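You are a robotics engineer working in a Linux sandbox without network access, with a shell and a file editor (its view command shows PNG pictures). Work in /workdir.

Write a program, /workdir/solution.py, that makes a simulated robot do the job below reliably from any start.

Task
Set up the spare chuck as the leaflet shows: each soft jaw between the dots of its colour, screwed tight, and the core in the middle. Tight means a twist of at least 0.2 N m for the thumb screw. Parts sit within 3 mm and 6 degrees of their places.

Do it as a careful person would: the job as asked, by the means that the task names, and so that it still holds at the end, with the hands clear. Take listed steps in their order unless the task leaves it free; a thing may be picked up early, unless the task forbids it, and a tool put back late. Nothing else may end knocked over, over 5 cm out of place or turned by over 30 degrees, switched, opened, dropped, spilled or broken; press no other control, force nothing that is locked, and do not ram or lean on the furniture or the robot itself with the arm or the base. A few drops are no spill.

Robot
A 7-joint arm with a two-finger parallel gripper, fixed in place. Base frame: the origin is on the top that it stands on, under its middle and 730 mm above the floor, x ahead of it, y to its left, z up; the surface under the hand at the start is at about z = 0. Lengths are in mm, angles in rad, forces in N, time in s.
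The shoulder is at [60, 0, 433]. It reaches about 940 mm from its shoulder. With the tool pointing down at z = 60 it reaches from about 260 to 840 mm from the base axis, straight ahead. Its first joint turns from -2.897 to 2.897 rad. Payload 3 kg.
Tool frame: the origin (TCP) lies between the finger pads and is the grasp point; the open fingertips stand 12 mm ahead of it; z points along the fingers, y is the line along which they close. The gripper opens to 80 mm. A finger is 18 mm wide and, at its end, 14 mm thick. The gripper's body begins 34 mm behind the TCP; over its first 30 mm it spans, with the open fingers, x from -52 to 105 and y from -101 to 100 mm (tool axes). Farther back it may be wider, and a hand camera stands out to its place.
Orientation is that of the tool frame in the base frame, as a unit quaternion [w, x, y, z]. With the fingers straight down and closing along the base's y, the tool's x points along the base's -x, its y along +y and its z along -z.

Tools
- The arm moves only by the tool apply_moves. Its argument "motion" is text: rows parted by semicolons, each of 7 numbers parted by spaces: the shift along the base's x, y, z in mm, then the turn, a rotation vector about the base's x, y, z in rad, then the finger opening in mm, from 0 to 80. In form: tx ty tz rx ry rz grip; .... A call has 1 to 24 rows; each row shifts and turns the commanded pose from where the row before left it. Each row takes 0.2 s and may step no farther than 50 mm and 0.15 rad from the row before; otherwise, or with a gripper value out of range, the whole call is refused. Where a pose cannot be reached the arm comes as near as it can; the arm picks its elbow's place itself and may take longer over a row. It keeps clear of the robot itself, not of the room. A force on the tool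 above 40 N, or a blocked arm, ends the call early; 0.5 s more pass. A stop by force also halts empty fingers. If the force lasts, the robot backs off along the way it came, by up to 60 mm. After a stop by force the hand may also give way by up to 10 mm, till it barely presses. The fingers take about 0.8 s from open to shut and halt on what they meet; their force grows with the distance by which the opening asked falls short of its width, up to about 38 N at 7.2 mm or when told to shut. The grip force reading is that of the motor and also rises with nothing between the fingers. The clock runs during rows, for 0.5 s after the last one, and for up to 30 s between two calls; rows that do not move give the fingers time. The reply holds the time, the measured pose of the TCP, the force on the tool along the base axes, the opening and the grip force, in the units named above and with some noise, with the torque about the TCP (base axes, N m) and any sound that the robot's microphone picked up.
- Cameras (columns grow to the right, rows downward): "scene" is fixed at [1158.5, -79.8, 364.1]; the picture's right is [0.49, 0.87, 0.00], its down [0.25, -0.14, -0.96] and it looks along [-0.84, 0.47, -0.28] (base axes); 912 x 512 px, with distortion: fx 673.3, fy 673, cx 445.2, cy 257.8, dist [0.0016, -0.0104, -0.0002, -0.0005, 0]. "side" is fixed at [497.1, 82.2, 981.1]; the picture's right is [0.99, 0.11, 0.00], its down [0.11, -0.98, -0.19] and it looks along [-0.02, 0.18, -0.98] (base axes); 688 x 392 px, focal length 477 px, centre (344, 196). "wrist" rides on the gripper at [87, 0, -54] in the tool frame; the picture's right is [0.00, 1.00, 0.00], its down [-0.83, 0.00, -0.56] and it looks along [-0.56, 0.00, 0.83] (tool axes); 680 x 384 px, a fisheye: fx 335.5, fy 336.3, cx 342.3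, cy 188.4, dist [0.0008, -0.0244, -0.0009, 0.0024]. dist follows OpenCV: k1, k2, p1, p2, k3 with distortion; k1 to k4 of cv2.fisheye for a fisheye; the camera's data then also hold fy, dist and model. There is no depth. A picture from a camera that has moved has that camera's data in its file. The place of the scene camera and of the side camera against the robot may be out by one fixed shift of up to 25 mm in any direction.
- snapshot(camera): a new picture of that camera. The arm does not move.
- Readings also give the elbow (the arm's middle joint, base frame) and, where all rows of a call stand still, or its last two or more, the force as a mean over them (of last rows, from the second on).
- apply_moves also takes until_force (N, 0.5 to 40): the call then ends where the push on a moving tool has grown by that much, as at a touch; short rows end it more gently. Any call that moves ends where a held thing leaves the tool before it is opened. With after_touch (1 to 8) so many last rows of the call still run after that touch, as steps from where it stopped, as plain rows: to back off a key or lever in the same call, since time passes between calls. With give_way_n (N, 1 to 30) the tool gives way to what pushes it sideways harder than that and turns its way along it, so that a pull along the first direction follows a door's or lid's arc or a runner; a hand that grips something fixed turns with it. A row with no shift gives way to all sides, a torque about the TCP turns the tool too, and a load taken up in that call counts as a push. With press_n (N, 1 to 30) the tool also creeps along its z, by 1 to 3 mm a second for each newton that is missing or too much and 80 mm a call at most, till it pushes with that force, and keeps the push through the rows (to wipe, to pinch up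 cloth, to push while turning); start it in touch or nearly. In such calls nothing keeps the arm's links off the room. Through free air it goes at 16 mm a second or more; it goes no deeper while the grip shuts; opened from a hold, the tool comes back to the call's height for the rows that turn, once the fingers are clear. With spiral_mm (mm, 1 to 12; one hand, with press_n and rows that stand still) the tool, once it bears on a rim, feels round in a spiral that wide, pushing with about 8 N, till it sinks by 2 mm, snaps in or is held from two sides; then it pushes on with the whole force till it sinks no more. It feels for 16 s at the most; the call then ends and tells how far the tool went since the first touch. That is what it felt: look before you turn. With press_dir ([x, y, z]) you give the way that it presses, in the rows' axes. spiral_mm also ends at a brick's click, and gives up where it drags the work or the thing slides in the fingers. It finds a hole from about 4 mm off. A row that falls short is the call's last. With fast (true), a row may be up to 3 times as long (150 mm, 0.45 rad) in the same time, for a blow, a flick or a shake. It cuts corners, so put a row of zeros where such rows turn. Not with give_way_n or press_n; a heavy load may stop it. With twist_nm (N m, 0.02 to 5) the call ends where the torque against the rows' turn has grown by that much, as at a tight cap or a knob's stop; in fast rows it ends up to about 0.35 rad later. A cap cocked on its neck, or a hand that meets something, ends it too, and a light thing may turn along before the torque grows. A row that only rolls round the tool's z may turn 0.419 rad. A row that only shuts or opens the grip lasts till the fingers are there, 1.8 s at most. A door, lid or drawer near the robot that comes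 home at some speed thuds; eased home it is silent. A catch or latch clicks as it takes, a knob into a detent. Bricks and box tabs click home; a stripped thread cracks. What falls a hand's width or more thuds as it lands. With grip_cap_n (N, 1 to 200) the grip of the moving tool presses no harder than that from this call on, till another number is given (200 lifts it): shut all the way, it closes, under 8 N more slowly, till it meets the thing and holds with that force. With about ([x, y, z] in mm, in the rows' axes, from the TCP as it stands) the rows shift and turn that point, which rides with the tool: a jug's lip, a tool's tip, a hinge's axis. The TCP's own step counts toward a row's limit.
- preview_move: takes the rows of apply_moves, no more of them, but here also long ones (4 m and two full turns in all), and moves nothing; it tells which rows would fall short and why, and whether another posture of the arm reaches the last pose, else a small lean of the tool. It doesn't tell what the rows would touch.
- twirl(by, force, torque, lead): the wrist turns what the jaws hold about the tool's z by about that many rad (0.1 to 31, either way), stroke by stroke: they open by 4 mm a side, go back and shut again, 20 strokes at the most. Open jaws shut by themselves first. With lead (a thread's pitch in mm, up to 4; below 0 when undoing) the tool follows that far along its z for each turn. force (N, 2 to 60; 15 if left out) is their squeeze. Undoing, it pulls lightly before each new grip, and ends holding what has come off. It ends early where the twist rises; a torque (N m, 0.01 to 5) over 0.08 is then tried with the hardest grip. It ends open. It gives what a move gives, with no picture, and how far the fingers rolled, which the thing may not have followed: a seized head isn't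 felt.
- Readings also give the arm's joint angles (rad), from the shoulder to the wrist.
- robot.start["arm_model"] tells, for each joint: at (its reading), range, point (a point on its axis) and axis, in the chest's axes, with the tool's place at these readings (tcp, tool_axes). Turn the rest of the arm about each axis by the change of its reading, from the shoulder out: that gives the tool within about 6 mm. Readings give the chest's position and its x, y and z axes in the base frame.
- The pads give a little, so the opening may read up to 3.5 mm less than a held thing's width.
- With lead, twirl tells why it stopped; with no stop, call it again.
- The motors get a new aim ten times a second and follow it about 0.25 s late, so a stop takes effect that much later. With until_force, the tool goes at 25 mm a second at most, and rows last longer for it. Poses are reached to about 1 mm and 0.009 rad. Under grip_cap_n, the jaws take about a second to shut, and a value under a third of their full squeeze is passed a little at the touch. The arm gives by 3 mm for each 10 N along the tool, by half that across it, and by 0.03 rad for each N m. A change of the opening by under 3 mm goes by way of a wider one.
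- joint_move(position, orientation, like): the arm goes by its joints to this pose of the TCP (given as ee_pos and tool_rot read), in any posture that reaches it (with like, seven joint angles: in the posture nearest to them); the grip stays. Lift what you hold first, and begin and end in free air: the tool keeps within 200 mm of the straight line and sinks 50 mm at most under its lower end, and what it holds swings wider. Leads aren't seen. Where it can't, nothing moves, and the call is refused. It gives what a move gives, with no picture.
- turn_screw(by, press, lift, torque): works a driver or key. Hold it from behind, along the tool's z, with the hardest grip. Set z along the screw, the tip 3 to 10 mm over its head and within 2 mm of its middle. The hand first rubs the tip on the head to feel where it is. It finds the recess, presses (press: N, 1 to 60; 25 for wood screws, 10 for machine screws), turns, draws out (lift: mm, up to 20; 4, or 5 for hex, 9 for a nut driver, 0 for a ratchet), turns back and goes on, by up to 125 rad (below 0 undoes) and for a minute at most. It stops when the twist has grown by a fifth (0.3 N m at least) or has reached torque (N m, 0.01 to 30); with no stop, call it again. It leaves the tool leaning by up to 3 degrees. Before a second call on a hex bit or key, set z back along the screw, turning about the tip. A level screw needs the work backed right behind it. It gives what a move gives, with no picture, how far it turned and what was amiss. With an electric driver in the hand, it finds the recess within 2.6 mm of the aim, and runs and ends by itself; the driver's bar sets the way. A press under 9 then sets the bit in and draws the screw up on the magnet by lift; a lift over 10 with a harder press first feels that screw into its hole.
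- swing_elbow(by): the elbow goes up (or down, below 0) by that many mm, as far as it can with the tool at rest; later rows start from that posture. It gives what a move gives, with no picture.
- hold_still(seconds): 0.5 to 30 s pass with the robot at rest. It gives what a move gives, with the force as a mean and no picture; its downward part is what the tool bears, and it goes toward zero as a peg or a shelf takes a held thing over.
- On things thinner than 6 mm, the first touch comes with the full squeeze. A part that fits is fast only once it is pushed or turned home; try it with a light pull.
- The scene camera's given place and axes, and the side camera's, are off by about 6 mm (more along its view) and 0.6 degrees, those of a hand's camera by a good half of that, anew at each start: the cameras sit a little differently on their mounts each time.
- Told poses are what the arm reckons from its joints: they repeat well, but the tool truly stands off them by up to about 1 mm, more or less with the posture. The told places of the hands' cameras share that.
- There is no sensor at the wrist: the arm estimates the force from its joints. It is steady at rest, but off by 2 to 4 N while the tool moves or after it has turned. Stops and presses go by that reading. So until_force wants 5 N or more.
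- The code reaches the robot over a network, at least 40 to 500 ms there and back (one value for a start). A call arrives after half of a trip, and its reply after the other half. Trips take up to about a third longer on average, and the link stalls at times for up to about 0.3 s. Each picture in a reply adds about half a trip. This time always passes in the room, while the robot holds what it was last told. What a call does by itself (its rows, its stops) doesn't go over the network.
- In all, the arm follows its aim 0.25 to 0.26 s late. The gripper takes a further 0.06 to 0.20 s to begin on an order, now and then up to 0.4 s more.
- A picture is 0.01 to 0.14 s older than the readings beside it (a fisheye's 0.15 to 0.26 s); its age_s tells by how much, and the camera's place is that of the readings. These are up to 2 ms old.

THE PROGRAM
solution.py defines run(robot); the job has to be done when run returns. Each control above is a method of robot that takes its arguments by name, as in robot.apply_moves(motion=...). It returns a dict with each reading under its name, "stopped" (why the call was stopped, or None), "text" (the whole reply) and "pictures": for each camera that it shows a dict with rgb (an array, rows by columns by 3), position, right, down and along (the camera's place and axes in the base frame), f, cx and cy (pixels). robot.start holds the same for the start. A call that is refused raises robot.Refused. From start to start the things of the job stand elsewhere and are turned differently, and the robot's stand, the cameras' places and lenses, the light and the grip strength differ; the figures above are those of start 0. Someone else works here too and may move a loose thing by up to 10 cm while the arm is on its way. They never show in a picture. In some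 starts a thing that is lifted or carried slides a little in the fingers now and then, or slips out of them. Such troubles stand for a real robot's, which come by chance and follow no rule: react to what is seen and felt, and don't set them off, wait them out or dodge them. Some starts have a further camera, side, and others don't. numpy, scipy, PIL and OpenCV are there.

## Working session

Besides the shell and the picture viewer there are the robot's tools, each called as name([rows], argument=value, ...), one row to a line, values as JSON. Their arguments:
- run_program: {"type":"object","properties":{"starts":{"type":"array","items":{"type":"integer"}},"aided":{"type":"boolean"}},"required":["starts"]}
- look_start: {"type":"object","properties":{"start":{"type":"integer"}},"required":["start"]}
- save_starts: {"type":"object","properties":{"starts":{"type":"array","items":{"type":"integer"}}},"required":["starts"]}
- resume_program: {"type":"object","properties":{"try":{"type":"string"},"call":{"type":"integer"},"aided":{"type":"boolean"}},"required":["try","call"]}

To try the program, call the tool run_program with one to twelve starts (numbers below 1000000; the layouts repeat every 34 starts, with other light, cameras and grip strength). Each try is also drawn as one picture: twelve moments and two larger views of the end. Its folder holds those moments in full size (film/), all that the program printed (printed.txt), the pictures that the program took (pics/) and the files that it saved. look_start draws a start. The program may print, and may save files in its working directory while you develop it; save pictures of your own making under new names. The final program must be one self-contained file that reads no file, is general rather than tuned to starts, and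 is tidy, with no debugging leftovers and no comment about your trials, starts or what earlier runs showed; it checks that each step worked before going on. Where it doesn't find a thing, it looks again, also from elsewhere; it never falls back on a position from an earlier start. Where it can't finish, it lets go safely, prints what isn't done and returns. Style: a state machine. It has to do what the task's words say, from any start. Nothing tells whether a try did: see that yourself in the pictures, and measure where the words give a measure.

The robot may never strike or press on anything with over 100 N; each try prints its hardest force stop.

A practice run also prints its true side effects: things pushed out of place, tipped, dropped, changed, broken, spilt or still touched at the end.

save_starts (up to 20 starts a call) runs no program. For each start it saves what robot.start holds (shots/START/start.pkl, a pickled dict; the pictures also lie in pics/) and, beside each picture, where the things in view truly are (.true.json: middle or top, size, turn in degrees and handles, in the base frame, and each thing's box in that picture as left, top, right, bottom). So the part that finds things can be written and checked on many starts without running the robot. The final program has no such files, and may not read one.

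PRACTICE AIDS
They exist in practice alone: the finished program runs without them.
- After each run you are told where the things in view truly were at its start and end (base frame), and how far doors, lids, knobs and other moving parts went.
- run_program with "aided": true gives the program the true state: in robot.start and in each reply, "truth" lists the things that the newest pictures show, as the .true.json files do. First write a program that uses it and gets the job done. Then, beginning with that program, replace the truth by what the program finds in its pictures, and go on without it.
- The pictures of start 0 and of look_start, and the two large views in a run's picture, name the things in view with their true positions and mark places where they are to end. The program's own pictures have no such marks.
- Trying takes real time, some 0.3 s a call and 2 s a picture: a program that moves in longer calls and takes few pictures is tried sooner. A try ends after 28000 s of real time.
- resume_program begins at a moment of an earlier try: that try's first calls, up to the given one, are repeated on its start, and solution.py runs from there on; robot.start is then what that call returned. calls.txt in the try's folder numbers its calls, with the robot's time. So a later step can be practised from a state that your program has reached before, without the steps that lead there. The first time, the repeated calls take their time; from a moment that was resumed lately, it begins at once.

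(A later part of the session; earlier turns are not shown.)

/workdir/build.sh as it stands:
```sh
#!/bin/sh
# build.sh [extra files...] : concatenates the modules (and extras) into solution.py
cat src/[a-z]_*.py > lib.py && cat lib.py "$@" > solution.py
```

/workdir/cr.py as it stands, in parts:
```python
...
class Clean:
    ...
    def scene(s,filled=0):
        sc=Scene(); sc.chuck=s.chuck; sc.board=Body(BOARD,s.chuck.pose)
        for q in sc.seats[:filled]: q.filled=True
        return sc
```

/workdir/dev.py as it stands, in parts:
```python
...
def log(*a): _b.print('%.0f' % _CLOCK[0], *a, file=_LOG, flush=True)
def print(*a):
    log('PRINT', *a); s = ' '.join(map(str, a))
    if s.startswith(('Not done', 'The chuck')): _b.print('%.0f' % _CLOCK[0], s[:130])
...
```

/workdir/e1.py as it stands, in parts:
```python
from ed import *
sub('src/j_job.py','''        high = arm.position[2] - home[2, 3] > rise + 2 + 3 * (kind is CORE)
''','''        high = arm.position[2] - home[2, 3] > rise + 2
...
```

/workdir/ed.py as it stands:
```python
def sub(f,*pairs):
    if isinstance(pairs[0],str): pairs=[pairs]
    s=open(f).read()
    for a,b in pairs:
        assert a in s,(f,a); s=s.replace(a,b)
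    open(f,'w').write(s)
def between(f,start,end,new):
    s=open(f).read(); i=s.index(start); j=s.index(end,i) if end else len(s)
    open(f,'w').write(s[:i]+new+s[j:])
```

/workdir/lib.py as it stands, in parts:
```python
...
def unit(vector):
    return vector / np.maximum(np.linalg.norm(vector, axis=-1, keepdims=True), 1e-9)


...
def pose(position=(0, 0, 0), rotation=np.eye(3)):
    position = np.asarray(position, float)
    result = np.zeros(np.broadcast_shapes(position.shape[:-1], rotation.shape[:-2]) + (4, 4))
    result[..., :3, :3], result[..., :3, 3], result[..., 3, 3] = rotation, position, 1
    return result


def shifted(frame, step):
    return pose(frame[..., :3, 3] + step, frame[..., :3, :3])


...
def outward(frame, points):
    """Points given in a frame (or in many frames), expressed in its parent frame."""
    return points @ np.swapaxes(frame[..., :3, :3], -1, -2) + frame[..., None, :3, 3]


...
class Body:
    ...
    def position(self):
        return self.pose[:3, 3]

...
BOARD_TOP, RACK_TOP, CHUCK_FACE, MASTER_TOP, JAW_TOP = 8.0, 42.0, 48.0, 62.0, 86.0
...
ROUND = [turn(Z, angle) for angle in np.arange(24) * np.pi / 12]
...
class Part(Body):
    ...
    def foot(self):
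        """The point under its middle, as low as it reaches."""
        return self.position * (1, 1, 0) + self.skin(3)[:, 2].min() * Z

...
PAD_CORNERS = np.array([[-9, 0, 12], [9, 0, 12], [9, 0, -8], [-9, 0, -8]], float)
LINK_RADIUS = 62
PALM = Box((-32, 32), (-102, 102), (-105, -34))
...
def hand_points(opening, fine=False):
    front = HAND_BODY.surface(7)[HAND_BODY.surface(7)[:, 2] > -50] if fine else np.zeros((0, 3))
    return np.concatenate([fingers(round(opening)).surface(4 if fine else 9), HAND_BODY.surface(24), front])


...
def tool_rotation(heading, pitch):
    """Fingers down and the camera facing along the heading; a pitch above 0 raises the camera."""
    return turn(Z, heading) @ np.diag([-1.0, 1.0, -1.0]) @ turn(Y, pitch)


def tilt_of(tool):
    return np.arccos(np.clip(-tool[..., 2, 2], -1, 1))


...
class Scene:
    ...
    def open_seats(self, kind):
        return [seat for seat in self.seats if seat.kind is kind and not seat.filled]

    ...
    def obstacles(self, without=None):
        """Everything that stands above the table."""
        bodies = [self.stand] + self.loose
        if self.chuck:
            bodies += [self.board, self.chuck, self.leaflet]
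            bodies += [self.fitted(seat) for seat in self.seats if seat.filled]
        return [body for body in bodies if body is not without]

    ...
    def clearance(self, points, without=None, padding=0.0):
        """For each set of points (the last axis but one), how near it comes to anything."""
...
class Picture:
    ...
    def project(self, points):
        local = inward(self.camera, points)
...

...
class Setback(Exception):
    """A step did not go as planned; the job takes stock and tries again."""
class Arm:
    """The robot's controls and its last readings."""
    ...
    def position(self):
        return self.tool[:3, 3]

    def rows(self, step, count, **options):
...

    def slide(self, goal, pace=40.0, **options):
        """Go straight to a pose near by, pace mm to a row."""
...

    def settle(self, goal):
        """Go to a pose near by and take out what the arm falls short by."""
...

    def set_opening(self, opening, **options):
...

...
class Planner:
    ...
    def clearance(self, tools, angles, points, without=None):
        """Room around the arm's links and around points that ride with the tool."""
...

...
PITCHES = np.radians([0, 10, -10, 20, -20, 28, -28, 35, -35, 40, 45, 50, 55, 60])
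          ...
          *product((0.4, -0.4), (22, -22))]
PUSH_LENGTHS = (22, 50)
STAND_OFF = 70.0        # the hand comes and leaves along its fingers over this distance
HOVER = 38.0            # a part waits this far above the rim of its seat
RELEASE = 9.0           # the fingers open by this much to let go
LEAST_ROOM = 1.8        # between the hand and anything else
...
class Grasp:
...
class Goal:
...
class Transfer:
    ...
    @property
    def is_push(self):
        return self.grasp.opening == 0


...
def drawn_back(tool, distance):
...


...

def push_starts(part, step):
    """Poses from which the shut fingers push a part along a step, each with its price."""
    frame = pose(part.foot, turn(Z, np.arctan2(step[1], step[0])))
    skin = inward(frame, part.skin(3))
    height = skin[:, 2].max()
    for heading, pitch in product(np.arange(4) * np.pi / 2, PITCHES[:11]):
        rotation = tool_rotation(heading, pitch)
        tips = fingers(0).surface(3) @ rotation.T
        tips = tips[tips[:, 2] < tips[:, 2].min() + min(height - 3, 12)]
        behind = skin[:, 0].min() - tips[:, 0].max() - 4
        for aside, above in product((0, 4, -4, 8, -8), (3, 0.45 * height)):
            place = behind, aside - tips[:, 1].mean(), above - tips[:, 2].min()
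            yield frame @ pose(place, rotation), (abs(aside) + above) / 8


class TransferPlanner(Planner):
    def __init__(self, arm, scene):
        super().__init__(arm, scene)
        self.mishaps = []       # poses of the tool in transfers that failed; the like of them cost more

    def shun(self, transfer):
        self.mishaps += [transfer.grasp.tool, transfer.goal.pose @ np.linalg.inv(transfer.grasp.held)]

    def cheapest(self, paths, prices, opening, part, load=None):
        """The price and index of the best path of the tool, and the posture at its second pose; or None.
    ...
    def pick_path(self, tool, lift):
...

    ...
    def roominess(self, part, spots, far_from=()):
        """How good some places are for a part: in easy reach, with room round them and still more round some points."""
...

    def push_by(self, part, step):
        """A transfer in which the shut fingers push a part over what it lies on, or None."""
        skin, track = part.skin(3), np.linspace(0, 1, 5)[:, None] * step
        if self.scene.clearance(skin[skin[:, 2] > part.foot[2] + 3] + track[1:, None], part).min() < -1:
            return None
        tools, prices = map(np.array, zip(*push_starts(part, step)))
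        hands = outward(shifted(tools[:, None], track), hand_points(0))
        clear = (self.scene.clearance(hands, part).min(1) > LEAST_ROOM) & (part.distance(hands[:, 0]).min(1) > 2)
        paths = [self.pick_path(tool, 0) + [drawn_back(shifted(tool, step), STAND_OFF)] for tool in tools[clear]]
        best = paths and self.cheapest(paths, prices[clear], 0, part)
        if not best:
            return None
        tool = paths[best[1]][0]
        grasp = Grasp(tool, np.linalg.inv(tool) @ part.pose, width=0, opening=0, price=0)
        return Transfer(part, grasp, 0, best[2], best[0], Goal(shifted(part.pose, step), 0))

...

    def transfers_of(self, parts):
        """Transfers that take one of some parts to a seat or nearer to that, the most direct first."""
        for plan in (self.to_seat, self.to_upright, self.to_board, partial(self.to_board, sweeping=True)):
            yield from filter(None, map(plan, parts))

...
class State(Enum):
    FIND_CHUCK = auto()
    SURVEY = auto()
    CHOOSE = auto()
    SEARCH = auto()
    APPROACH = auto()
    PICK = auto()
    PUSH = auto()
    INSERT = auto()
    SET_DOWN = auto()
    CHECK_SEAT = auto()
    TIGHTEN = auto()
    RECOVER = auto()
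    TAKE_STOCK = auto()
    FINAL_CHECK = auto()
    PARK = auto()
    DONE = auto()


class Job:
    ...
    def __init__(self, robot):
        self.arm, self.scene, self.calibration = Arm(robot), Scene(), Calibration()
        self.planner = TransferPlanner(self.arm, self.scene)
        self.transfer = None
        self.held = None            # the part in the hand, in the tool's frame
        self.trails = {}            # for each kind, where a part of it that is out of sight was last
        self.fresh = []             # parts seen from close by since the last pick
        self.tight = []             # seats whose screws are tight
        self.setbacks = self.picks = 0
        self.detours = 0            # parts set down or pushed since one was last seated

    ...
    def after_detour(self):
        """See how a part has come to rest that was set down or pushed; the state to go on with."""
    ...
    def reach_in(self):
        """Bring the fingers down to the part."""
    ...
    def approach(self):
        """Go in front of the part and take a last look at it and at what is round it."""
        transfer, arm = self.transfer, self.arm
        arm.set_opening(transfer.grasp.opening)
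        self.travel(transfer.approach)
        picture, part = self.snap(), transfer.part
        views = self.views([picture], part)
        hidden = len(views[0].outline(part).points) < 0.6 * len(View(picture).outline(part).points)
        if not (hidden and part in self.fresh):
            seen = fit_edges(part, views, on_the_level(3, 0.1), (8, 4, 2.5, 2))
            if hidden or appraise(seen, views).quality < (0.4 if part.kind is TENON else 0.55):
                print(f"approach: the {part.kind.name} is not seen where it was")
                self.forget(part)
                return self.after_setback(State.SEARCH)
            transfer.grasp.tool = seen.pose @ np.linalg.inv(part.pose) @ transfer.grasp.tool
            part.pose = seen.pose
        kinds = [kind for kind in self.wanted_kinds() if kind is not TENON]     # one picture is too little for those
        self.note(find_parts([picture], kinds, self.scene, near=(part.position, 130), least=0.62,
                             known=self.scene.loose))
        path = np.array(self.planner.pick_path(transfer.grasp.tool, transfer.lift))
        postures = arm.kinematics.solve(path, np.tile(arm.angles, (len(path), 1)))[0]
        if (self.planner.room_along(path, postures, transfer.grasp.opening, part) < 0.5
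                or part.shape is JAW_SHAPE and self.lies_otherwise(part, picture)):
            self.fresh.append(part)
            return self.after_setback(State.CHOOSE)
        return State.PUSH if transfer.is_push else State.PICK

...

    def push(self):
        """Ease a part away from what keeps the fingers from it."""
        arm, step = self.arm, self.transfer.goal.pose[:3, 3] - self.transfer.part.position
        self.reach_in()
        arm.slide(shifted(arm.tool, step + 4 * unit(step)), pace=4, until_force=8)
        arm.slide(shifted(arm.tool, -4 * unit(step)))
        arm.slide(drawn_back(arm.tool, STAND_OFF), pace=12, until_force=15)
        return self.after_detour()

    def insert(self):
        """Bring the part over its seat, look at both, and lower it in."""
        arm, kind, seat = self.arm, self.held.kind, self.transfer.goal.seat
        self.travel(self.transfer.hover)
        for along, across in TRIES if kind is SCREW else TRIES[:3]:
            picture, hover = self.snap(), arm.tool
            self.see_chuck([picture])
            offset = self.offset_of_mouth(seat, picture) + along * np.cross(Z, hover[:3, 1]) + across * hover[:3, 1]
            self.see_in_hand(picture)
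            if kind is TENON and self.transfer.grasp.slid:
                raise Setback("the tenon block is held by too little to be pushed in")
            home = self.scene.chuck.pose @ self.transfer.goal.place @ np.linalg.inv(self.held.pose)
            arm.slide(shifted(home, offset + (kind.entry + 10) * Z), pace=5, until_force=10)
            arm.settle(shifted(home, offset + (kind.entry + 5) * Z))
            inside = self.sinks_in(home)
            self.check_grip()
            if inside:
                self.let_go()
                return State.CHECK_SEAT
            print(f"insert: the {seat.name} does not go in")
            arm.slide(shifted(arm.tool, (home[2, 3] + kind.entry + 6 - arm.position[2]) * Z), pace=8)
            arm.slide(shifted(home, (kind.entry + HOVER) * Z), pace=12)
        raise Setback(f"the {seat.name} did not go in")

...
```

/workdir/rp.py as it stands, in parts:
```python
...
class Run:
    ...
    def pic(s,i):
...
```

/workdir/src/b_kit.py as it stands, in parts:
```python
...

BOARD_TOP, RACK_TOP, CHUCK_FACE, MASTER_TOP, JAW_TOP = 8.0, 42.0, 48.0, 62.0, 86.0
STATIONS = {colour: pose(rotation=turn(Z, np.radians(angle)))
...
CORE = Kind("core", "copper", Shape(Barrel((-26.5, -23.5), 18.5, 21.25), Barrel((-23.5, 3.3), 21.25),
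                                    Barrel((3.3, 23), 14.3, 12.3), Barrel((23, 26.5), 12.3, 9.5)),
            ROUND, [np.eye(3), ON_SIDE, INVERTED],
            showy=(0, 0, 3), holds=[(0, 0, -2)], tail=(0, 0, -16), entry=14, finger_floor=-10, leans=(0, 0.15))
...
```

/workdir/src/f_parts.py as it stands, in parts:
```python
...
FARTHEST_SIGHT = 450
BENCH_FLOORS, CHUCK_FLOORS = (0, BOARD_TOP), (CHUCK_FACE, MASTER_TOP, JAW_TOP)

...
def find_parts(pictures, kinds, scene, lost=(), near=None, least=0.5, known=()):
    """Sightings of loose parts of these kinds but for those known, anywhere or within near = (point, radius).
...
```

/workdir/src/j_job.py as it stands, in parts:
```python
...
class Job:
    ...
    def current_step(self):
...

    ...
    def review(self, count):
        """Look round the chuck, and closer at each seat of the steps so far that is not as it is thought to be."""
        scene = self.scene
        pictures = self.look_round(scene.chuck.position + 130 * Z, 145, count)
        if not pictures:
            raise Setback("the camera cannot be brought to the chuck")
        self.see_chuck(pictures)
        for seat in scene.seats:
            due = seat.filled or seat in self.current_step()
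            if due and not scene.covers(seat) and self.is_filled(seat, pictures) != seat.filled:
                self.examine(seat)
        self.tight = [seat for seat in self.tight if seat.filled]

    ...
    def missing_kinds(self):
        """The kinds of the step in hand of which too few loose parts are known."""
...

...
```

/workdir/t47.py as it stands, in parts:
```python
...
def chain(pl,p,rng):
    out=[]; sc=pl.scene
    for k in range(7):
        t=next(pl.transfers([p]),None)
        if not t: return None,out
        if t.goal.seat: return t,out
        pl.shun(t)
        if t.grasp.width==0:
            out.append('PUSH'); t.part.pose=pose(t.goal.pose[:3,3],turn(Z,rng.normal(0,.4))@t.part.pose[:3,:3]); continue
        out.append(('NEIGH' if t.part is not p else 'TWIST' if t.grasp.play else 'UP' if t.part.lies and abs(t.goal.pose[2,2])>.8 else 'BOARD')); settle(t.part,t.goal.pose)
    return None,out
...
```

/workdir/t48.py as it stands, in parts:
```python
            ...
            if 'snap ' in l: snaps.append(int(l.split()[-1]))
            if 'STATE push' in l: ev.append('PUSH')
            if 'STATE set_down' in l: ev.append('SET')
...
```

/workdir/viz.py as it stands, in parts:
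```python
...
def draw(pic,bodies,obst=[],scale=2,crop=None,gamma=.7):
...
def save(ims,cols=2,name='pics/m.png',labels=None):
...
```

```bash
cd /workdir; export OMP_NUM_THREADS=1 OPENBLAS_NUM_THREADS=1; rm -rf src_v23; cp -r src src_v23
python3 - <<'E'
from ed import *
f='src/h_transfers.py'
sub(f,('PUSH_LENGTHS = (22, 50)\n','DRAG_LENGTHS = (27, 50)\n'),('def is_push','def is_drag'))
between(f,'def push_starts(','class TransferPlanner','''def touches_of(part):
    """Poses in which the tips of the shut fingers are just above a part's top, each with its price."""
    skin = part.skin(2)
    top = skin[skin[:, 2] > skin[:, 2].max() - 1].mean(0)
    edges = [(0, 0), (0, 7), (0, -7), *[(pitch, 8 * np.sign(pitch)) for pitch in PITCHES[1:9]]]
    for heading, (pitch, ahead), aside in product(np.arange(24) * np.pi / 12, edges, (0, 10, -10)):
        tool = pose(top + ABOVE_TOUCH * Z, tool_rotation(heading, pitch)) @ pose((ahead, aside, -FINGERTIPS))
        yield tool, (abs(ahead) + abs(aside)) / 15


''')
between(f,'    def push_by(','    def transfers_of(','''    def drag_by(self, part, step):
        """A transfer in which the shut fingers drag a part over what it lies on, or None."""
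        skin, track = part.skin(3), np.linspace(0, 1, 5)[:, None] * step
        if self.scene.clearance(skin[skin[:, 2] > part.foot[2] + 3] + track[1:, None], part).min() < -1:
            return None
        tools, prices = map(np.array, zip(*touches_of(part)))
        for shift in track - ABOVE_TOUCH * Z:
            clear = self.scene.clearance(outward(shifted(tools, shift), hand_points(0)), part) > LEAST_ROOM
            tools, prices = tools[clear], prices[clear]
        paths = [self.pick_path(tool, 0) + [shifted(tool, step + 20 * Z)] for tool in tools]
        best = paths and self.cheapest(paths, prices, 0, part)
        if not best:
            return None
        grasp = Grasp(tools[best[1]], np.linalg.inv(tools[best[1]]) @ part.pose, width=0, opening=0, price=0)
        return Transfer(part, grasp, 0, best[2], best[0], Goal(shifted(part.pose, step), 0))

    def to_more_room(self, part):
        """A drag to where a part has more room, or None. Over the chuck's rim is the last way that is tried."""
        steps = np.array([length * yaw @ X for length, yaw in product(DRAG_LENGTHS, ROUND)])
        gains = self.roominess(part, part.foot + steps) - self.roominess(part, part.foot[None])
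        falls = self.scene.clearance((part.foot + steps)[:, None], part) > BOARD_TOP + 2
        drags = (self.drag_by(part, steps[index]) for index in np.lexsort((-gains, falls)) if gains[index] > 2)
        return next(filter(None, drags), None)

''')
sub(f,'RELEASE = 9.0 ','ABOVE_TOUCH = 5.0       # the fingertips wait this far above a part that they are to drag\nRELEASE = 9.0 ')
sub('src/c_arm.py','LINK_RADIUS = 62','FINGERTIPS = 12         # ahead of the TCP\nLINK_RADIUS = 62')
f='src/j_job.py'
sub(f,('PUSH = auto','DRAG = auto'),('State.PUSH if transfer.is_push','State.DRAG if transfer.is_drag'),('set down or pushed','set down or dragged'))
between(f,'    def push(self):','    def insert(self):','''    def drag(self):
        """Draw a part away from what keeps the fingers from it, with their tips on its top."""
        arm, part = self.arm, self.transfer.part
        self.reach_in()
        arm.slide(shifted(arm.tool, -(ABOVE_TOUCH + 6) * Z), pace=2, until_force=6)
        if not arm.stopped:
            raise Setback(f"the fingers do not feel the {part.kind.name}")
        arm.slide(shifted(arm.tool, self.transfer.goal.pose[:3, 3] - part.position), pace=4,
                  press_n=6, press_dir=[0, 0, -1])
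        arm.slide(shifted(arm.tool, 20 * Z), pace=8)
        arm.slide(drawn_back(arm.tool, 50), until_force=15)
        return self.after_detour()

''')
E
sed -i "s/out.append('PUSH'); t.part.pose=pose(t.goal.pose\[:3,3\],turn(Z,rng.normal(0,.4))@t.part.pose\[:3,:3\]); continue/out.append('DRAG'); t.part.pose=pose(t.goal.pose[:3,3],turn(Z,rng.normal(0,.3))@t.part.pose[:3,:3])\n            if t.part.foot[2]>20 and np.linalg.norm((t.part.position-sc.chuck.position)[:2])>75: out.append('FALL'); return t,out\n            continue/" t47.py
sed -i "s/'STATE push' in l: ev.append('PUSH')/'STATE drag' in l: ev.append('DRAG')/" t48.py
./build.sh; python3 - <<'E'
from lib import *
for p in (0.3,-0.3):
    R=tool_rotation(0,p); print(p,[(x,(R@np.array([x,0,12]))[2].round(1)) for x in (-8,8)])
E
timeout 500 python3 t47.py 0 40 top '' 12
```

```text
0.3 [(-8, np.float64(-13.8)), (8, np.float64(-9.1))]
-0.3 [(-8, np.float64(-9.1)), (8, np.float64(-13.8))]
top 40 Counter({('screw', True): 15, ('block', True): 9, ('jaw', True): 6, ('stop', True): 3, ('core', True): 2, ('core', False): 2, ('jaw', False): 2, ('screw', False): 1})
Counter({'DRAG FALL': 10, '': 9, 'TWIST': 6, 'UP': 4, 'TWIST UP': 3, 'BOARD': 2, 'DRAG BOARD': 1}) cpu max 30
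5 6 core -17 [515. 304.  74.] [45. 14. 74.] [] False 30
6 8 yellow soft jaw -17 [511. 327.  61.] [41. 37. 61.] [] False 5
12 14 blue soft jaw -17 [506. 325.  60.] [36. 35. 60.] [] False 10
13 15 thumb screw -17 [538. 303.  57.] [68. 13. 57.] ['DRAG'] False 15
28 33 core -17 [622. 207.  69.] [52. 17. 69.] [] False 30
```

```bash
cd /workdir; export OMP_NUM_THREADS=1 OPENBLAS_NUM_THREADS=1
cat > dragtest.py <<'E'

# ---- practice only: drag each fallen part once
_transfers = TransferPlanner.transfers; _DRAGGED = set()
def _drag_first(self, parts):
    for part in parts[:1]:
        key = (part.kind.name, len(self.scene.open_seats(part.kind)))
        if key in _DROPPED and key not in _DRAGGED:
            _DRAGGED.add(key); t = self.to_more_room(part)
            for yaw in ROUND[::5]:
                t = t or self.drag_by(part, 27 * yaw @ X)
            if t:
                log('FORCED DRAG', part.kind.name, 'up %.2f' % part.pose[2, 2], part.position, '->', t.goal.pose[:3, 3], 'tilt %.0f' % np.degrees(tilt_of(t.grasp.tool))); yield t
    yield from _transfers(self, parts)
TransferPlanner.transfers = _drag_first
_P = 1
E
./build.sh dev.py drop.py dragtest.py
```

```text
(no output)
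```

run_program(starts=[109,110], aided=true)

```text
start 109: the program ran to its end; ended at 3098 s after 1524 calls; force stops 2, the hardest at 40 N; side effects: none; picture: runs/029_start109/film.png
truly, at the start (base frame, mm): depth stop middle [599.0, 367.0, 28.0], turned 121.0 degrees; tenon block middle [365.0, 226.0, 19.0], turned 175.0 degrees; red soft jaw middle [234.0, 363.0, 20.0], turned 139.0 degrees; tenon block middle [405.0, 426.0, 19.0], turned 44.0 degrees; yellow soft jaw middle [102.0, 355.0, 20.0], turned -170.0 degrees; tenon block middle [89.0, 247.0, 19.0], turned 40.0 degrees; blue soft jaw middle [320.0, 355.0, 20.0], turned -29.0 degrees; round mould core middle [754.0, 383.0, 35.0], turned -23.0 degrees; thumb screw middle [640.0, 250.0, 33.0], turned 0.0 degrees; thumb screw middle [705.0, 250.0, 33.0], turned 0.0 degrees; thumb screw middle [770.0, 250.0, 33.0], turned 0.0 degrees
truly, at the end (base frame, mm): depth stop middle [470.0, 289.0, 52.0], turned -42.0 degrees; tenon block middle [502.0, 270.0, 63.0], turned 59.0 degrees; red soft jaw middle [470.0, 338.0, 74.0], turned 89.0 degrees; tenon block middle [470.0, 326.0, 63.0], turned 0.0 degrees; yellow soft jaw middle [427.0, 264.0, 74.0], turned -150.0 degrees; tenon block middle [438.0, 270.0, 63.0], turned 120.0 degrees; blue soft jaw middle [513.0, 264.0, 74.0], turned -29.0 degrees; round mould core middle [470.0, 289.0, 98.0], turned 12.0 degrees; thumb screw middle [470.0, 350.0, 77.0], turned -103.0 degrees; thumb screw middle [523.0, 258.0, 77.0], turned -158.0 degrees; thumb screw middle [417.0, 259.0, 77.0], turned -9.0 degrees; spare chuck middle [470.0, 289.0, 35.0], turned 0.0 degrees; chuck kit board middle [470.0, 320.0, 21.0], turned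 0.0 degrees; chuck leaflet middle [474.0, 595.0, 133.0], turned -1.0 degrees
3098 The chuck is set up.

start 110: the program ran to its end; ended at 2871 s after 1509 calls; force stops 3, the hardest at 40 N; side effects: none; picture: runs/029_start110/film.png
truly, at the start (base frame, mm): depth stop middle [405.0, 170.0, 28.0], turned 43.0 degrees; tenon block middle [350.0, 455.0, 19.0], turned -174.0 degrees; red soft jaw middle [227.0, 329.0, 20.0], turned 113.0 degrees; tenon block middle [445.0, 389.0, 19.0], turned -116.0 degrees; yellow soft jaw middle [170.0, 348.0, 20.0], turned 90.0 degrees; tenon block middle [101.0, 280.0, 19.0], turned -36.0 degrees; blue soft jaw middle [316.0, 333.0, 20.0], turned -95.0 degrees; round mould core middle [740.0, 370.0, 35.0], turned 0.0 degrees; thumb screw middle [640.0, 250.0, 33.0], turned 0.0 degrees; thumb screw middle [705.0, 250.0, 33.0], turned 0.0 degrees; thumb screw middle [770.0, 250.0, 33.0], turned 0.0 degrees; spare chuck middle [470.0, 290.0, 35.0], turned 0.0 degrees; chuck kit board middle [470.0, 320.0, 21.0], turned 0.0 degrees
truly, at the end (base frame, mm): depth stop middle [471.0, 290.0, 52.0], turned 141.0 degrees; tenon block middle [438.0, 271.0, 63.0], turned 120.0 degrees; red soft jaw middle [470.0, 339.0, 74.0], turned 91.0 degrees; tenon block middle [502.0, 271.0, 63.0], turned -120.0 degrees; yellow soft jaw middle [428.0, 264.0, 74.0], turned -150.0 degrees; blue soft jaw middle [513.0, 264.0, 74.0], turned -30.0 degrees; round mould core middle [465.0, 293.0, 92.0], turned 23.0 degrees; thumb screw middle [470.0, 350.0, 77.0], turned 174.0 degrees; thumb screw middle [523.0, 259.0, 77.0], turned -45.0 degrees; thumb screw middle [417.0, 259.0, 77.0], turned 143.0 degrees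; spare chuck middle [470.0, 289.0, 35.0], turned 0.0 degrees; chuck kit board middle [470.0, 320.0, 21.0], turned 0.0 degrees; chuck leaflet middle [482.0, 597.0, 133.0], turned -1.0 degrees
2871 Not done: depth stop, core
```

```bash
cd /workdir; export OMP_NUM_THREADS=1 OPENBLAS_NUM_THREADS=1; timeout 200 python3 t48.py 029
cat > t49.py <<'E'
import sys,glob,re
for run in sorted(glob.glob(f'runs/{sys.argv[1]}*')):
    L=open(run+'/log.txt').read().split('\n'); print(run)
    for i,l in enumerate(L):
        if 'STATE drag' in l:
            plan=next(x for x in L[i::-1] if 'FORCED' in x or ' plan ' in x and 'FORCED' not in L[L.index(x)-1])
            j=next(k for k in range(i+1,len(L)) if 'STATE' in L[k])
            sq=lambda s:re.sub(r'\.\d+','',re.sub(r'\s+',' ',s)).replace('[ ','[').replace('. ',' ')
            print(sq(plan).replace('FORCED DRAG ','')[:100])
            pr=[x for x in L[i:j] if 'press_n' in x]; nt=[x for x in L[i:j] if ' note ' in x or 'PRINT' in x]
            print('     ',[sq(x.split('}')[1])[:45]+sq(x.split(' w ')[1])[:50] for x in pr],[sq(x)[:90] for x in nt])
E
python3 t49.py 029; grep -h -B3 "40 N" runs/029*/log.txt | cut -c1-150
```

```text
029_start109
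   90 depth stop top z113 [ 96 -48  21] r108 t90 #15+23 DRAG SET ok
   293 tenon top z128 [-14 -41  59] r43 t0 #39+26 DRAG ok
   495 tenon top z133 [148  54  14] r157 t90 #66+23 DRAG SET ok
   836 tenon top z113 [ 55 154  14] r163 t90 #104+42 DRAG SETx3 ok
   1204 red jaw top z125 [-39  34  60] r51 t0 #147+17 DRAG ok
   1373 yellow jaw edge z45 [ 118 -168   13] r205 t90 #165+32 DRAGx2 ok
   1504 blue jaw edge z49 [ -53 -128   20] r139 t0 #182+15 DRAG ok
   1741 screw top z152 [-51  47  72] r70 t0 #208+15 DRAG ok
   2147 screw top z159 [130  90  32] r158 t180 #229+16 DRAG !insert: at red does !has slid in fingers ok
   2564 screw wall z154 [-28 -99  32] r103 t0 #251+15 DRAG ok
   2916 core edge z45 [ -41 -142   32] r148 t20 #271+22 DRAG !pick: fingers are 26 ok
029_start110
   88 depth stop top z108 [20 46 68] r50 t0 #15+15 DRAG ok
   216 tenon edge z42 [-110 -150    6] r186 t90 #31+16 DRAG ok
   358 tenon top z120 [85 62 14] r105 t90 #48+18 DRAG !drag: fingers do not ok
   569 tenon top z112 [-75  45  14] r87 t90 #74+31 DRAG SET ok
   816 red jaw edge z43 [ -31 -140   18] r144 t12 #106+16 DRAG ok
   945 yellow jaw wall z144 [112 108  20] r156 t180 #123+30 DRAGx2 ok
   1038 blue jaw edge z39 [  55 -141   17] r152 t26 #137+16 DRAG ok
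   1353 screw top z169 [-190   84   17] r208 t76 #172+15 DRAG ok
   1727 screw edge z46 [ 135 -127   14] r186 t64 #193+15 DRAG ok
   2049 screw top z149 [32 49 72] r58 t0 #213+45 DRAGx4 SET ok
   2615 core top z168 [-5  4 92] r6 t124 #263+42 !search: no depth stop !Not done: depth stop,
runs/029_start109
125 depth stop up 0 [565 240 20] -> [565 190 20] tilt 0
      [' [572 186 41] F [1 -0 0] Tz -0 w 0 0 '] ['157 note depth [566 218 20.] up0 q0']
328 tenon block up 1 [88 246 18 ] -> [132 271 18 ] tilt 35
      [' [132 271 35] F [-2 0 -0] Tz 0 w 0 0 '] ['360 note tenon [100 252 14.] up0 q0']
525 tenon block up 0 [616 343 13] -> [591 300 13] tilt 0
      [' [593 302 31] F [-1 2 6] Tz -0 w 0 0 '] ['560 note tenon [593 304 14.] up0 q0']
866 tenon block up 0 [523 442 13] -> [475 429 13] tilt 0
      [' [477 430 32] F [0 0 7] Tz -0 w 0 0 '] ['900 note tenon [479 430 14.] up0 q0']
1233 red soft jaw up 1 [430 322 59] -> [395 357 59] tilt 0
      [' [394 357 81] F [0 1 2] Tz 0 w 0 0 '] ['1266 note red s [390 367 35.] up-0 q0']
1420 yellow soft jaw up 0 [587 121 12 ] -> [614 121 12 ] tilt 0
      [' [589 122 38] F [-0 -1 1] Tz 0 w 0 stopped in0 stopped in row 2: the force on the tool passed i'] ['1447 note yello [589 122 13.] up-0 q0']
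1535 blue soft jaw up 1 [417 160 19] -> [429 112 19] tilt 0
      [' [427 121 36] F [-3 1 0] Tz 0 w 0 stopped in 0 stopped in row 12: the force on the tool passed '] ['1566 note blue [424 140 12.] up1 q0']
1769 thumb screw up 1 [417 335 73 ] -> [382 370 73 ] tilt 0
      [' [381 371 98] F [-0 1 -0] Tz 0 w 0 0 '] ['1804 note thumb [348 408 17.] up0 q0']
2175 thumb screw up -1 [598 379 32 ] -> [554 404 32 ] tilt 0
      [' [555 404 57] F [1 0 -1] Tz 0 w 0 0 '] ['2207 note thumb [562 398 17.] up0 q0']
2591 thumb screw up 1 [441 189 33 ] -> [454 141 33 ] tilt 0
      [' [454 141 61] F [0 -0 0] Tz -0 w 0 0 '] ['2622 note thumb [409 157 12.] up0 q0']
2945 core up 0 [428 146 31 ] -> [453 102 31 ] tilt 0
      [' [453 100 60] F [0 1 0 ] Tz 0 w 0 0 '] ['2975 note core [446 103 21.] up-0 q0']
runs/029_start110
114 depth stop up 1 [489 334 68 ] -> [503 311 68 ] tilt 0
      [' [492 330 100 ] F [0 0 2] Tz -0 w 0 stopped i0 stopped in row 3: the force on the tool passed i'] ['144 note depth [494 336 68.] up1 q0']
242 tenon block up 0 [359 138 5] -> [402 113 5] tilt 0
      [' [396 117 24] F [0 -1 -1] Tz -0 w 14 stopped 14 stopped in row 13: the force on the tool passed'] ['274 note tenon [391 125 6.] up0 q0']
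391 tenon block up 0 [554 349 13] -> [554 399 13] tilt 0
      [] ['412 PRINT drag: the fingers do not feel the tenon block']
648 tenon block up 0 [395 333 13] -> [382 381 13] tilt 0
      [' [377 380 31] F [1 1 0] Tz 0 w 0 stopped in r0 stopped in row 13: the force on the tool passed '] ['682 note tenon [386 370 14.] up0 q0']
844 red soft jaw up 0 [438 148 17] -> [463 104 17] tilt 0
      [' [469 129 35] F [0 2 5] Tz -0 w 0 0 '] ['874 note red s [450 119 12.] up1 q0']
975 yellow soft jaw up -1 [581 396 19] -> [538 421 19] tilt 0
      [' [539 420 43] F [1 -0 5] Tz -0 w 0 0 '] ['1006 note yello [549 416 20.] up-1 q0']
1070 blue soft jaw up 0 [524 147 15] -> [499 104 15] tilt 0
      [' [504 110 36 ] F [-1 1 5] Tz -0 w 0 0 '] ['1097 note blue [512 119 12.] up1 q0']
1378 thumb screw up 0 [280 373 16] -> [307 373 16] tilt 0
      [' [319 358 46] F [-0 -0 8] Tz -0 w 0 0 '] ['1404 note thumb [287 382 17.] up0 q0']
1755 thumb screw up 0 [604 160 13] -> [569 125 13] tilt 0
      [' [572 141 39] F [0 -0 -1] Tz 0 w 0 0 '] ['1784 note thumb [578 133 9.] up0 q0']
2074 thumb screw up 1 [501 337 73 ] -> [508 311 73 ] tilt 0
      [' [508 310 108] F [1 -1 4] Tz -0 w 0 0 '] ['2106 note thumb [499 325 57.] up0 q0']
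2122 plan thumb screw [499 325 56] up 0 pitch 0 place 0 None rise 0 open 0 $0 cpu 4
      [' [526 292 86] F [0 -0 5] Tz -0 w 0 0 '] ['2150 note thumb [520 334 57.] up0 q0']
2167 plan thumb screw [519 333 56] up 0 pitch 0 place 0 None rise 0 open 0 $0 cpu 5
      [' [508 297 86] F [0 1 6] Tz -0 w 0 0 '] ['2198 note thumb [518 339 55.] up0 q0']
2213 plan thumb screw [517 339 54] up 0 pitch 0 place 0 None rise 0 open 0 $0 cpu 5
      [' [539 365 69] F [-0 -1 -0] Tz -0 w 0 0 '] ['2243 note thumb [572 387 32.] up-1 q0']
1430     apply_moves  [587.3 121.9  74.3] F [-0.3  2.1 -0.3] Tz -0.05 w 0.0   
1432     apply_moves {'until_force': 8} [587.5 122.1  43.2] F [ 1.3 -0.4 -2.3] Tz -0.06 w 0.0   
1434     apply_moves {'until_force': 6} [587.6 121.8  38.2] F [-0.9 -1.3  3.6] Tz -0.05 w 0.0   stopped in row 5: the force on the tool changed by as 
1435     apply_moves {'press_n': 6, 'press_dir': [0, 0, -1]} [589.9 122.9  38.3] F [-0.9 -1.6  1.8] Tz 0.15 w 0.0   stopped in row 2: the force on the
--
1547     apply_moves  [416.3 161.4  80.9] F [-0.2  0.5 -1. ] Tz 0.09 w 0.0   
1549     apply_moves {'until_force': 8} [417.4 160.5  48.4] F [ 2.5 -1.7  1.6] Tz 0.03 w 0.0   
1550     apply_moves {'until_force': 6} [417.1 160.   44.2] F [-2.3  1.3  0.4] Tz -0.05 w 0.0   stopped in row 4: the force on the tool changed by as 
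1554     apply_moves {'press_n': 6, 'press_dir': [0, 0, -1]} [427.6 121.8  36.2] F [-3.7  1.   0.5] Tz 0.16 w 0.0   stopped in row 12: the force on th
--
128     apply_moves  [489.5 335.  137. ] F [-0.7  2.3 -2.7] Tz -0.54 w 0.0   
130     apply_moves {'until_force': 8} [488.9 334.  105.1] F [-0.6 -0.8  0.1] Tz 0.08 w 0.0   
132     apply_moves {'until_force': 6} [489.5 334.1 100. ] F [-0.2  0.2  1.1] Tz -0.03 w 0.0   stopped in row 6: the force on the tool changed by as m
133     apply_moves {'press_n': 6, 'press_dir': [0, 0, -1]} [492.6 330.3 100. ] F [0.2 0.2 2.5] Tz -0.11 w 0.0   stopped in row 3: the force on the to
--
256     apply_moves  [360.  138.5  60.4] F [-0.7  0.1 -3.6] Tz -0.61 w 0.0   
258     apply_moves {'until_force': 8} [359.1 138.3  28.2] F [0.8 0.4 1.4] Tz 0.1 w 0.0   
260     apply_moves {'until_force': 6} [358.7 138.2  24.2] F [-0.1  0.9  0.9] Tz 0.02 w 0.0   stopped in row 5: the force on the tool changed by as mu
263     apply_moves {'press_n': 6, 'press_dir': [0, 0, -1]} [396.  117.   24.1] F [ 0.1 -1.3 -1.3] Tz -0.14 w 14.0   stopped in row 13: the force on t
--
665     apply_moves  [389.  337.1  68.7] F [-0.7  0.5 -2.3] Tz -0.64 w 0.0   
667     apply_moves {'until_force': 8} [389.2 336.   36.3] F [-1.   0.   0.2] Tz -0.14 w 0.0   
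668     apply_moves {'until_force': 6} [388.5 335.8  32.1] F [-0.2  0.6  0.8] Tz -0.03 w 0.0   stopped in row 5: the force on the tool changed by as m
672     apply_moves {'press_n': 6, 'press_dir': [0, 0, -1]} [377.1 380.6  31.8] F [1.7 1.3 0.7] Tz 0.05 w 0.0   stopped in row 13: the force on the to
```

```bash
cd /workdir; awk '$2>255 && $2<264' runs/029_start110/calls.txt
cat > dragx.py <<'E'

def run(robot):
    arm = Arm(robot); R = arm.tool[:3, :3].copy(); rng = np.random.default_rng(0); home = np.array([380., 120, 0])
    def where():
        T = [t for t in robot.snapshot(camera='wrist')['truth'] if t['name'] == 'tenon block']
        t = min(T, key=lambda t: np.linalg.norm(np.array(t['centre'])[:2] - arm.position[:2])); return np.array(t['centre'], float), t['tilt']
    arm.slide(shifted(arm.tool, 50 * Z))
    for name, opening, aside, press in (('shut seam p6', 0, 0, 6), ('shut one p6', 0, 8, 6), ('o6 one p6', 6, 10, 6), ('o6 one p3', 6, 10, 3), ('o6 one fixed', 6, 10, 0), ('o4 seam p4', 4, 0, 4)):
        arm.set_opening(opening); out = []
        for k in range(6):
            c, tilt = where(); top = c + (5.75 if tilt > 45 else 10.7) * Z
            tool = pose(top + 5 * Z, R) @ pose((0, aside, -12))
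            arm.settle(shifted(tool, 20 * Z)); arm.slide(tool, pace=5, until_force=8)
            arm.slide(shifted(arm.tool, -11 * Z), pace=2, until_force=6)
            step = 40 * unit((home - c) * (1, 1, 0) + np.r_[rng.normal(0, 12, 2), 0]); p0 = arm.position.copy()
            if press: arm.slide(shifted(arm.tool, step), pace=4, press_n=press, press_dir=[0, 0, -1])
            else:
                arm.rows(np.r_[-1.0 * Z, 0, 0, 0], 1); arm.slide(shifted(arm.tool, step - 0.5 * Z), pace=4, until_force=15)
            s, f, p1 = arm.stopped, arm.force[2], arm.position.copy()
            arm.slide(shifted(arm.tool, 50 * Z), pace=12)
            out.append('%.0f/%.0f f%.0f%s' % (np.linalg.norm(where()[0] - c), np.linalg.norm(p1 - p0), f, ' 40N' if '40 N' in s else ' stop' if s else ''))
        print(name, ';'.join(out))
E
./build.sh dragx.py
```

```text
163 255.5 s apply_moves
164 256.3 s apply_moves
165 258.3 s apply_moves
166 259.9 s apply_moves
167 263.0 s apply_moves
```

resume_program(try="029_start110", call=165, aided=true)

```text
start 110: the program ran to its end; ended at 617 s after 301 calls; force stops 7, the hardest at 40 N; side effects: none; picture: runs/030_start110/film.png
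truly, at the start (base frame, mm): depth stop middle [405.0, 170.0, 28.0], turned 43.0 degrees; tenon block middle [350.0, 455.0, 19.0], turned -174.0 degrees; red soft jaw middle [227.0, 329.0, 20.0], turned 113.0 degrees; tenon block middle [445.0, 389.0, 19.0], turned -116.0 degrees; yellow soft jaw middle [170.0, 348.0, 20.0], turned 90.0 degrees; tenon block middle [101.0, 280.0, 19.0], turned -36.0 degrees; blue soft jaw middle [316.0, 333.0, 20.0], turned -95.0 degrees; round mould core middle [740.0, 370.0, 35.0], turned 0.0 degrees; thumb screw middle [640.0, 250.0, 33.0], turned 0.0 degrees; thumb screw middle [705.0, 250.0, 33.0], turned 0.0 degrees; thumb screw middle [770.0, 250.0, 33.0], turned 0.0 degrees; spare chuck middle [470.0, 290.0, 35.0], turned 0.0 degrees; chuck kit board middle [470.0, 320.0, 21.0], turned 0.0 degrees
truly, at the end (base frame, mm): depth stop middle [470.0, 290.0, 52.0], turned 141.0 degrees; tenon block middle [350.0, 455.0, 19.0], turned -174.0 degrees; red soft jaw middle [227.0, 329.0, 20.0], turned 113.0 degrees; tenon block middle [374.0, 142.0, 6.0], turned -30.0 degrees; yellow soft jaw middle [170.0, 348.0, 20.0], turned 90.0 degrees; tenon block middle [101.0, 280.0, 19.0], turned -36.0 degrees; blue soft jaw middle [316.0, 333.0, 20.0], turned -95.0 degrees; round mould core middle [740.0, 370.0, 35.0], turned 0.0 degrees; thumb screw middle [640.0, 250.0, 33.0], turned 0.0 degrees; thumb screw middle [705.0, 250.0, 33.0], turned 0.0 degrees; thumb screw middle [770.0, 250.0, 33.0], turned 0.0 degrees; spare chuck middle [470.0, 290.0, 35.0], turned 0.0 degrees; chuck kit board middle [470.0, 320.0, 21.0], turned 0.0 degrees
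shut seam p6 37/40 f6;1/3 f1 40N;38/39 f5;11/16 f0 40N;30/38 f2 40N;27/33 f-1 40N
shut one p6 38/38 f8;24/41 f8;38/41 f7;38/39 f5;34/41 f8;38/38 f6
o6 one p6 1/8 f-0 40N;35/40 f8;13/17 f0 40N;39/40 f5;36/39 f8;39/39 f5
o6 one p3 22/40 f3;21/40 f6;31/40 f3;22/39 f3;35/39 f3;23/40 f3
o6 one fixed 29/40 f3;39/40 f3;32/40 f4;27/41 f3;1/3 f1 stop;9/21 f-0 stop
o4 seam p4 18/41 f4;16/40 f4;28/41 f5;21/41 f3;26/39 f3;40/40 f4
```

```bash
cd /workdir; export OMP_NUM_THREADS=1 OPENBLAS_NUM_THREADS=1
python3 - <<'E'
from ed import *
f='src/j_job.py'
sub(f,('pace=2, until_force=6)\n        if not arm.stopped:\n            raise Setback(f"the fingers do not feel','pace=2, until_force=5)\n        if not arm.stopped:\n            raise Setback(f"the fingers do not feel'),
('press_n=6, press_dir=[0, 0, -1])\n        arm.slide(shifted(arm.tool, 20','press_n=3.5, press_dir=[0, 0, -1])\n        arm.slide(shifted(arm.tool, 20'),
('''        """Look round the chuck, and closer at each seat of the steps so far that is not as it is thought to be."""
''','''        """Look round the chuck, and closer at each seat of the steps so far that is not as it is thought to be.

        The earlier steps are left out while a fallen part may be hiding them.
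        """
'''),
('''        for seat in scene.seats:
            due = seat.filled or seat in self.current_step()
''','''        littered = self.missing_kinds() or any(part.foot[2] > RACK_TOP for part in scene.loose)
        for seat in scene.seats:
            due = seat.filled and not littered or seat in self.current_step()
'''))
sub('src/b_kit.py','BOARD_TOP, RACK_TOP, CHUCK_FACE, MASTER_TOP, JAW_TOP = 8.0, 42.0, 48.0, 62.0, 86.0','BOARD_TOP, RACK_TOP, CHUCK_FACE, MASTER_TOP, STOP_TOP, JAW_TOP = 8.0, 42.0, 48.0, 62.0, 72.0, 86.0')
sub('src/f_parts.py','(CHUCK_FACE, MASTER_TOP, JAW_TOP)','(CHUCK_FACE, MASTER_TOP, STOP_TOP, JAW_TOP)')
sub('src/h_transfers.py',('edges, (0, 10, -10)):','edges, (8, -8)):'),('yield tool, (abs(ahead) + abs(aside)) / 15','yield tool, abs(ahead) / 15'),
('"""Poses in which the tips of the shut fingers are just above','"""Poses in which the tip of one of the shut fingers is just above'))
E
./build.sh
cat > t50.py <<'E'
from rp import *
import time
r=Run('029_start110'); P=np.array([465,293,92.]); ims=[];L=[]
sc=r.scene(263); print([s.filled for s in sc.seats]); sc.loose=[]
ids=[i for i in range(263,305) if np.linalg.norm(r.meta[i]['cam']['position']-P)<260][:12]; print(ids)
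for pair in [[i] for i in ids[:8]]+[ids[1:3],ids[3:5],ids[5:7],ids[7:9]]:
    pics=[r.pic(i) for i in pair]; t0=time.time()
    S=find_parts(pics,[CORE],sc,lost=[CORE],near=(P,60),least=0.3)
    print(pair,[(s.part.position.round(),round(np.degrees(np.arccos(s.part.pose[2,2]))),'q%.2f s%.0f'%(s.quality,s.support)) for s in S],'%.1f'%(time.time()-t0))
    if len(pair)>1:
      for i,p in zip(pair,pics):
        ims.append(draw(p,[s.part for s in S],obst=sc.obstacles(),scale=1.3,crop=(p.project(P),110))); L.append(i)
save(ims,4,labels=L)
E
timeout 300 python3 t50.py; grep -B8 "do not feel" runs/029_start110/log.txt | cut -c1-160
```

```text
[True, True, True, True, True, True, True, True, True, True, False]
[264, 265, 266, 267, 268, 269, 270, 271, 272, 273, 274, 285]
[264] [(array([464., 294.,  93.]), 90, 'q0.48 s48')] 0.3
[265] [(array([469., 279.,  98.]), 180, 'q0.56 s85')] 0.4
[266] [(array([481., 291.,  93.]), 90, 'q0.38 s-6')] 0.5
[267] [(array([466., 292.,  93.]), 90, 'q0.49 s54')] 0.6
[268] [(array([474., 274.,  98.]), 180, 'q0.61 s101')] 0.4
391 STATE approach
402     apply_moves  [560.1 322.1 117.7] F [ 0.5 -0.6  1. ] Tz 0.52 w 0.0   
405     joint_move  [554.9 349.5 106.8] F [-0.9 -1.6  2.7] Tz 0.75 w 0.0 [ 0.57  0.71  0.04  1.96 -0.06  0.47 -3.01]  
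406     snap 55
406 STATE drag
408     apply_moves  [555.1 349.9  68.5] F [-0.9 -2.4  1.9] Tz 0.48 w 0.0   
410     apply_moves {'until_force': 8} [554.6 349.3  36.5] F [0.1 0.8 1. ] Tz 0.09 w 0.0   
412     apply_moves {'until_force': 6} [555.  349.4  25.9] F [-0.8  0.7 -0.1] Tz -0.04 w 0.0   
412 PRINT drag: the fingers do not feel the tenon block/workdir/t50.py:9: RuntimeWarning: invalid value encountered in arccos
  print(pair,[(s.part.position.round(),round(np.degrees(np.arccos(s.part.pose[2,2]))),'q%.2f s%.0f'%(s.quality,s.support)) for s in S],'%.1f'%(time.time()-t0))
Traceback (most recent call last):
  File "/workdir/t50.py", line 9, in <module>
    print(pair,[(s.part.position.round(),round(np.degrees(np.arccos(s.part.pose[2,2]))),'q%.2f s%.0f'%(s.quality,s.support)) for s in S],'%.1f'%(time.time()-t0))
                                         ~~~~~^^^^^^^^^^^^^^^^^^^^^^^^^^^^^^^^^^^^^^^^^
ValueError: cannot convert float NaN to integer
```

View /workdir/pics/m.png

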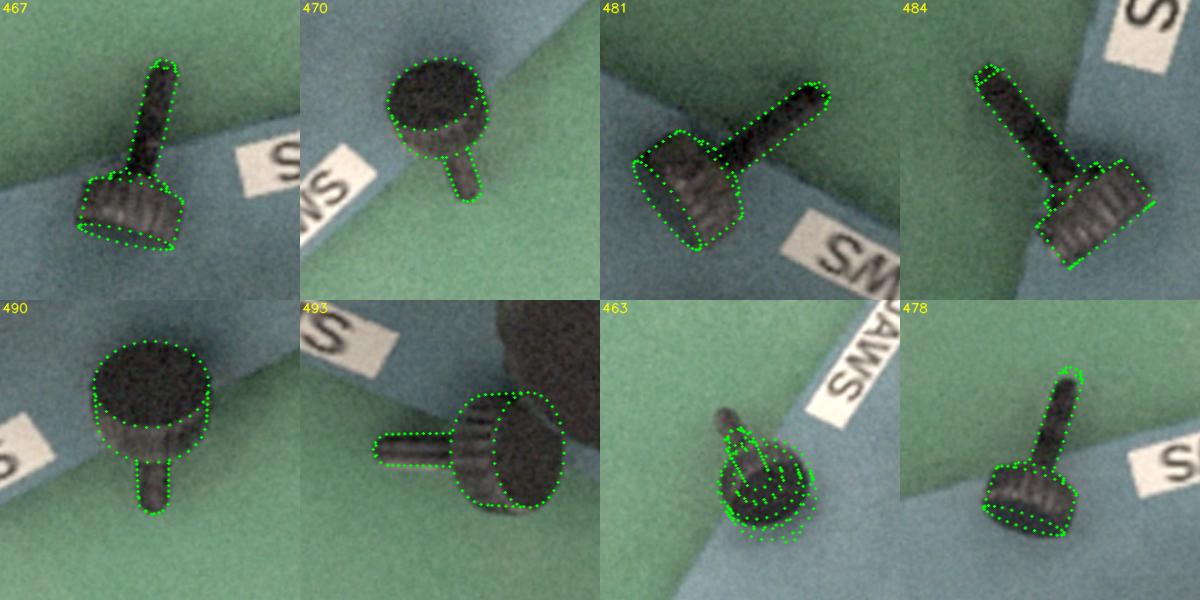

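```bash
cd /workdir; export OMP_NUM_THREADS=1 OPENBLAS_NUM_THREADS=1
sed -i 's/np.arccos(s.part.pose\[2,2\])/np.arccos(np.clip(s.part.pose[2,2],-1,1))/; s/for pair in \[\[i\] for i in ids\[:8\]\]+/for pair in /' t50.py; timeout 300 python3 t50.py
```

```text
[True, True, True, True, True, True, True, True, True, True, False]
[264, 265, 266, 267, 268, 269, 270, 271, 272, 273, 274, 285]
[265, 266] [(array([480., 285., 106.]), 38, 'q0.44 s36')] 3.8
[267, 268] [(array([474., 294., 106.]), 36, 'q0.45 s50')] 4.2
[269, 270] [(array([477., 287., 101.]), 20, 'q0.40 s32')] 2.9
[271, 272] [(array([473., 296., 103.]), 37, 'q0.40 s25')] 3.2
```

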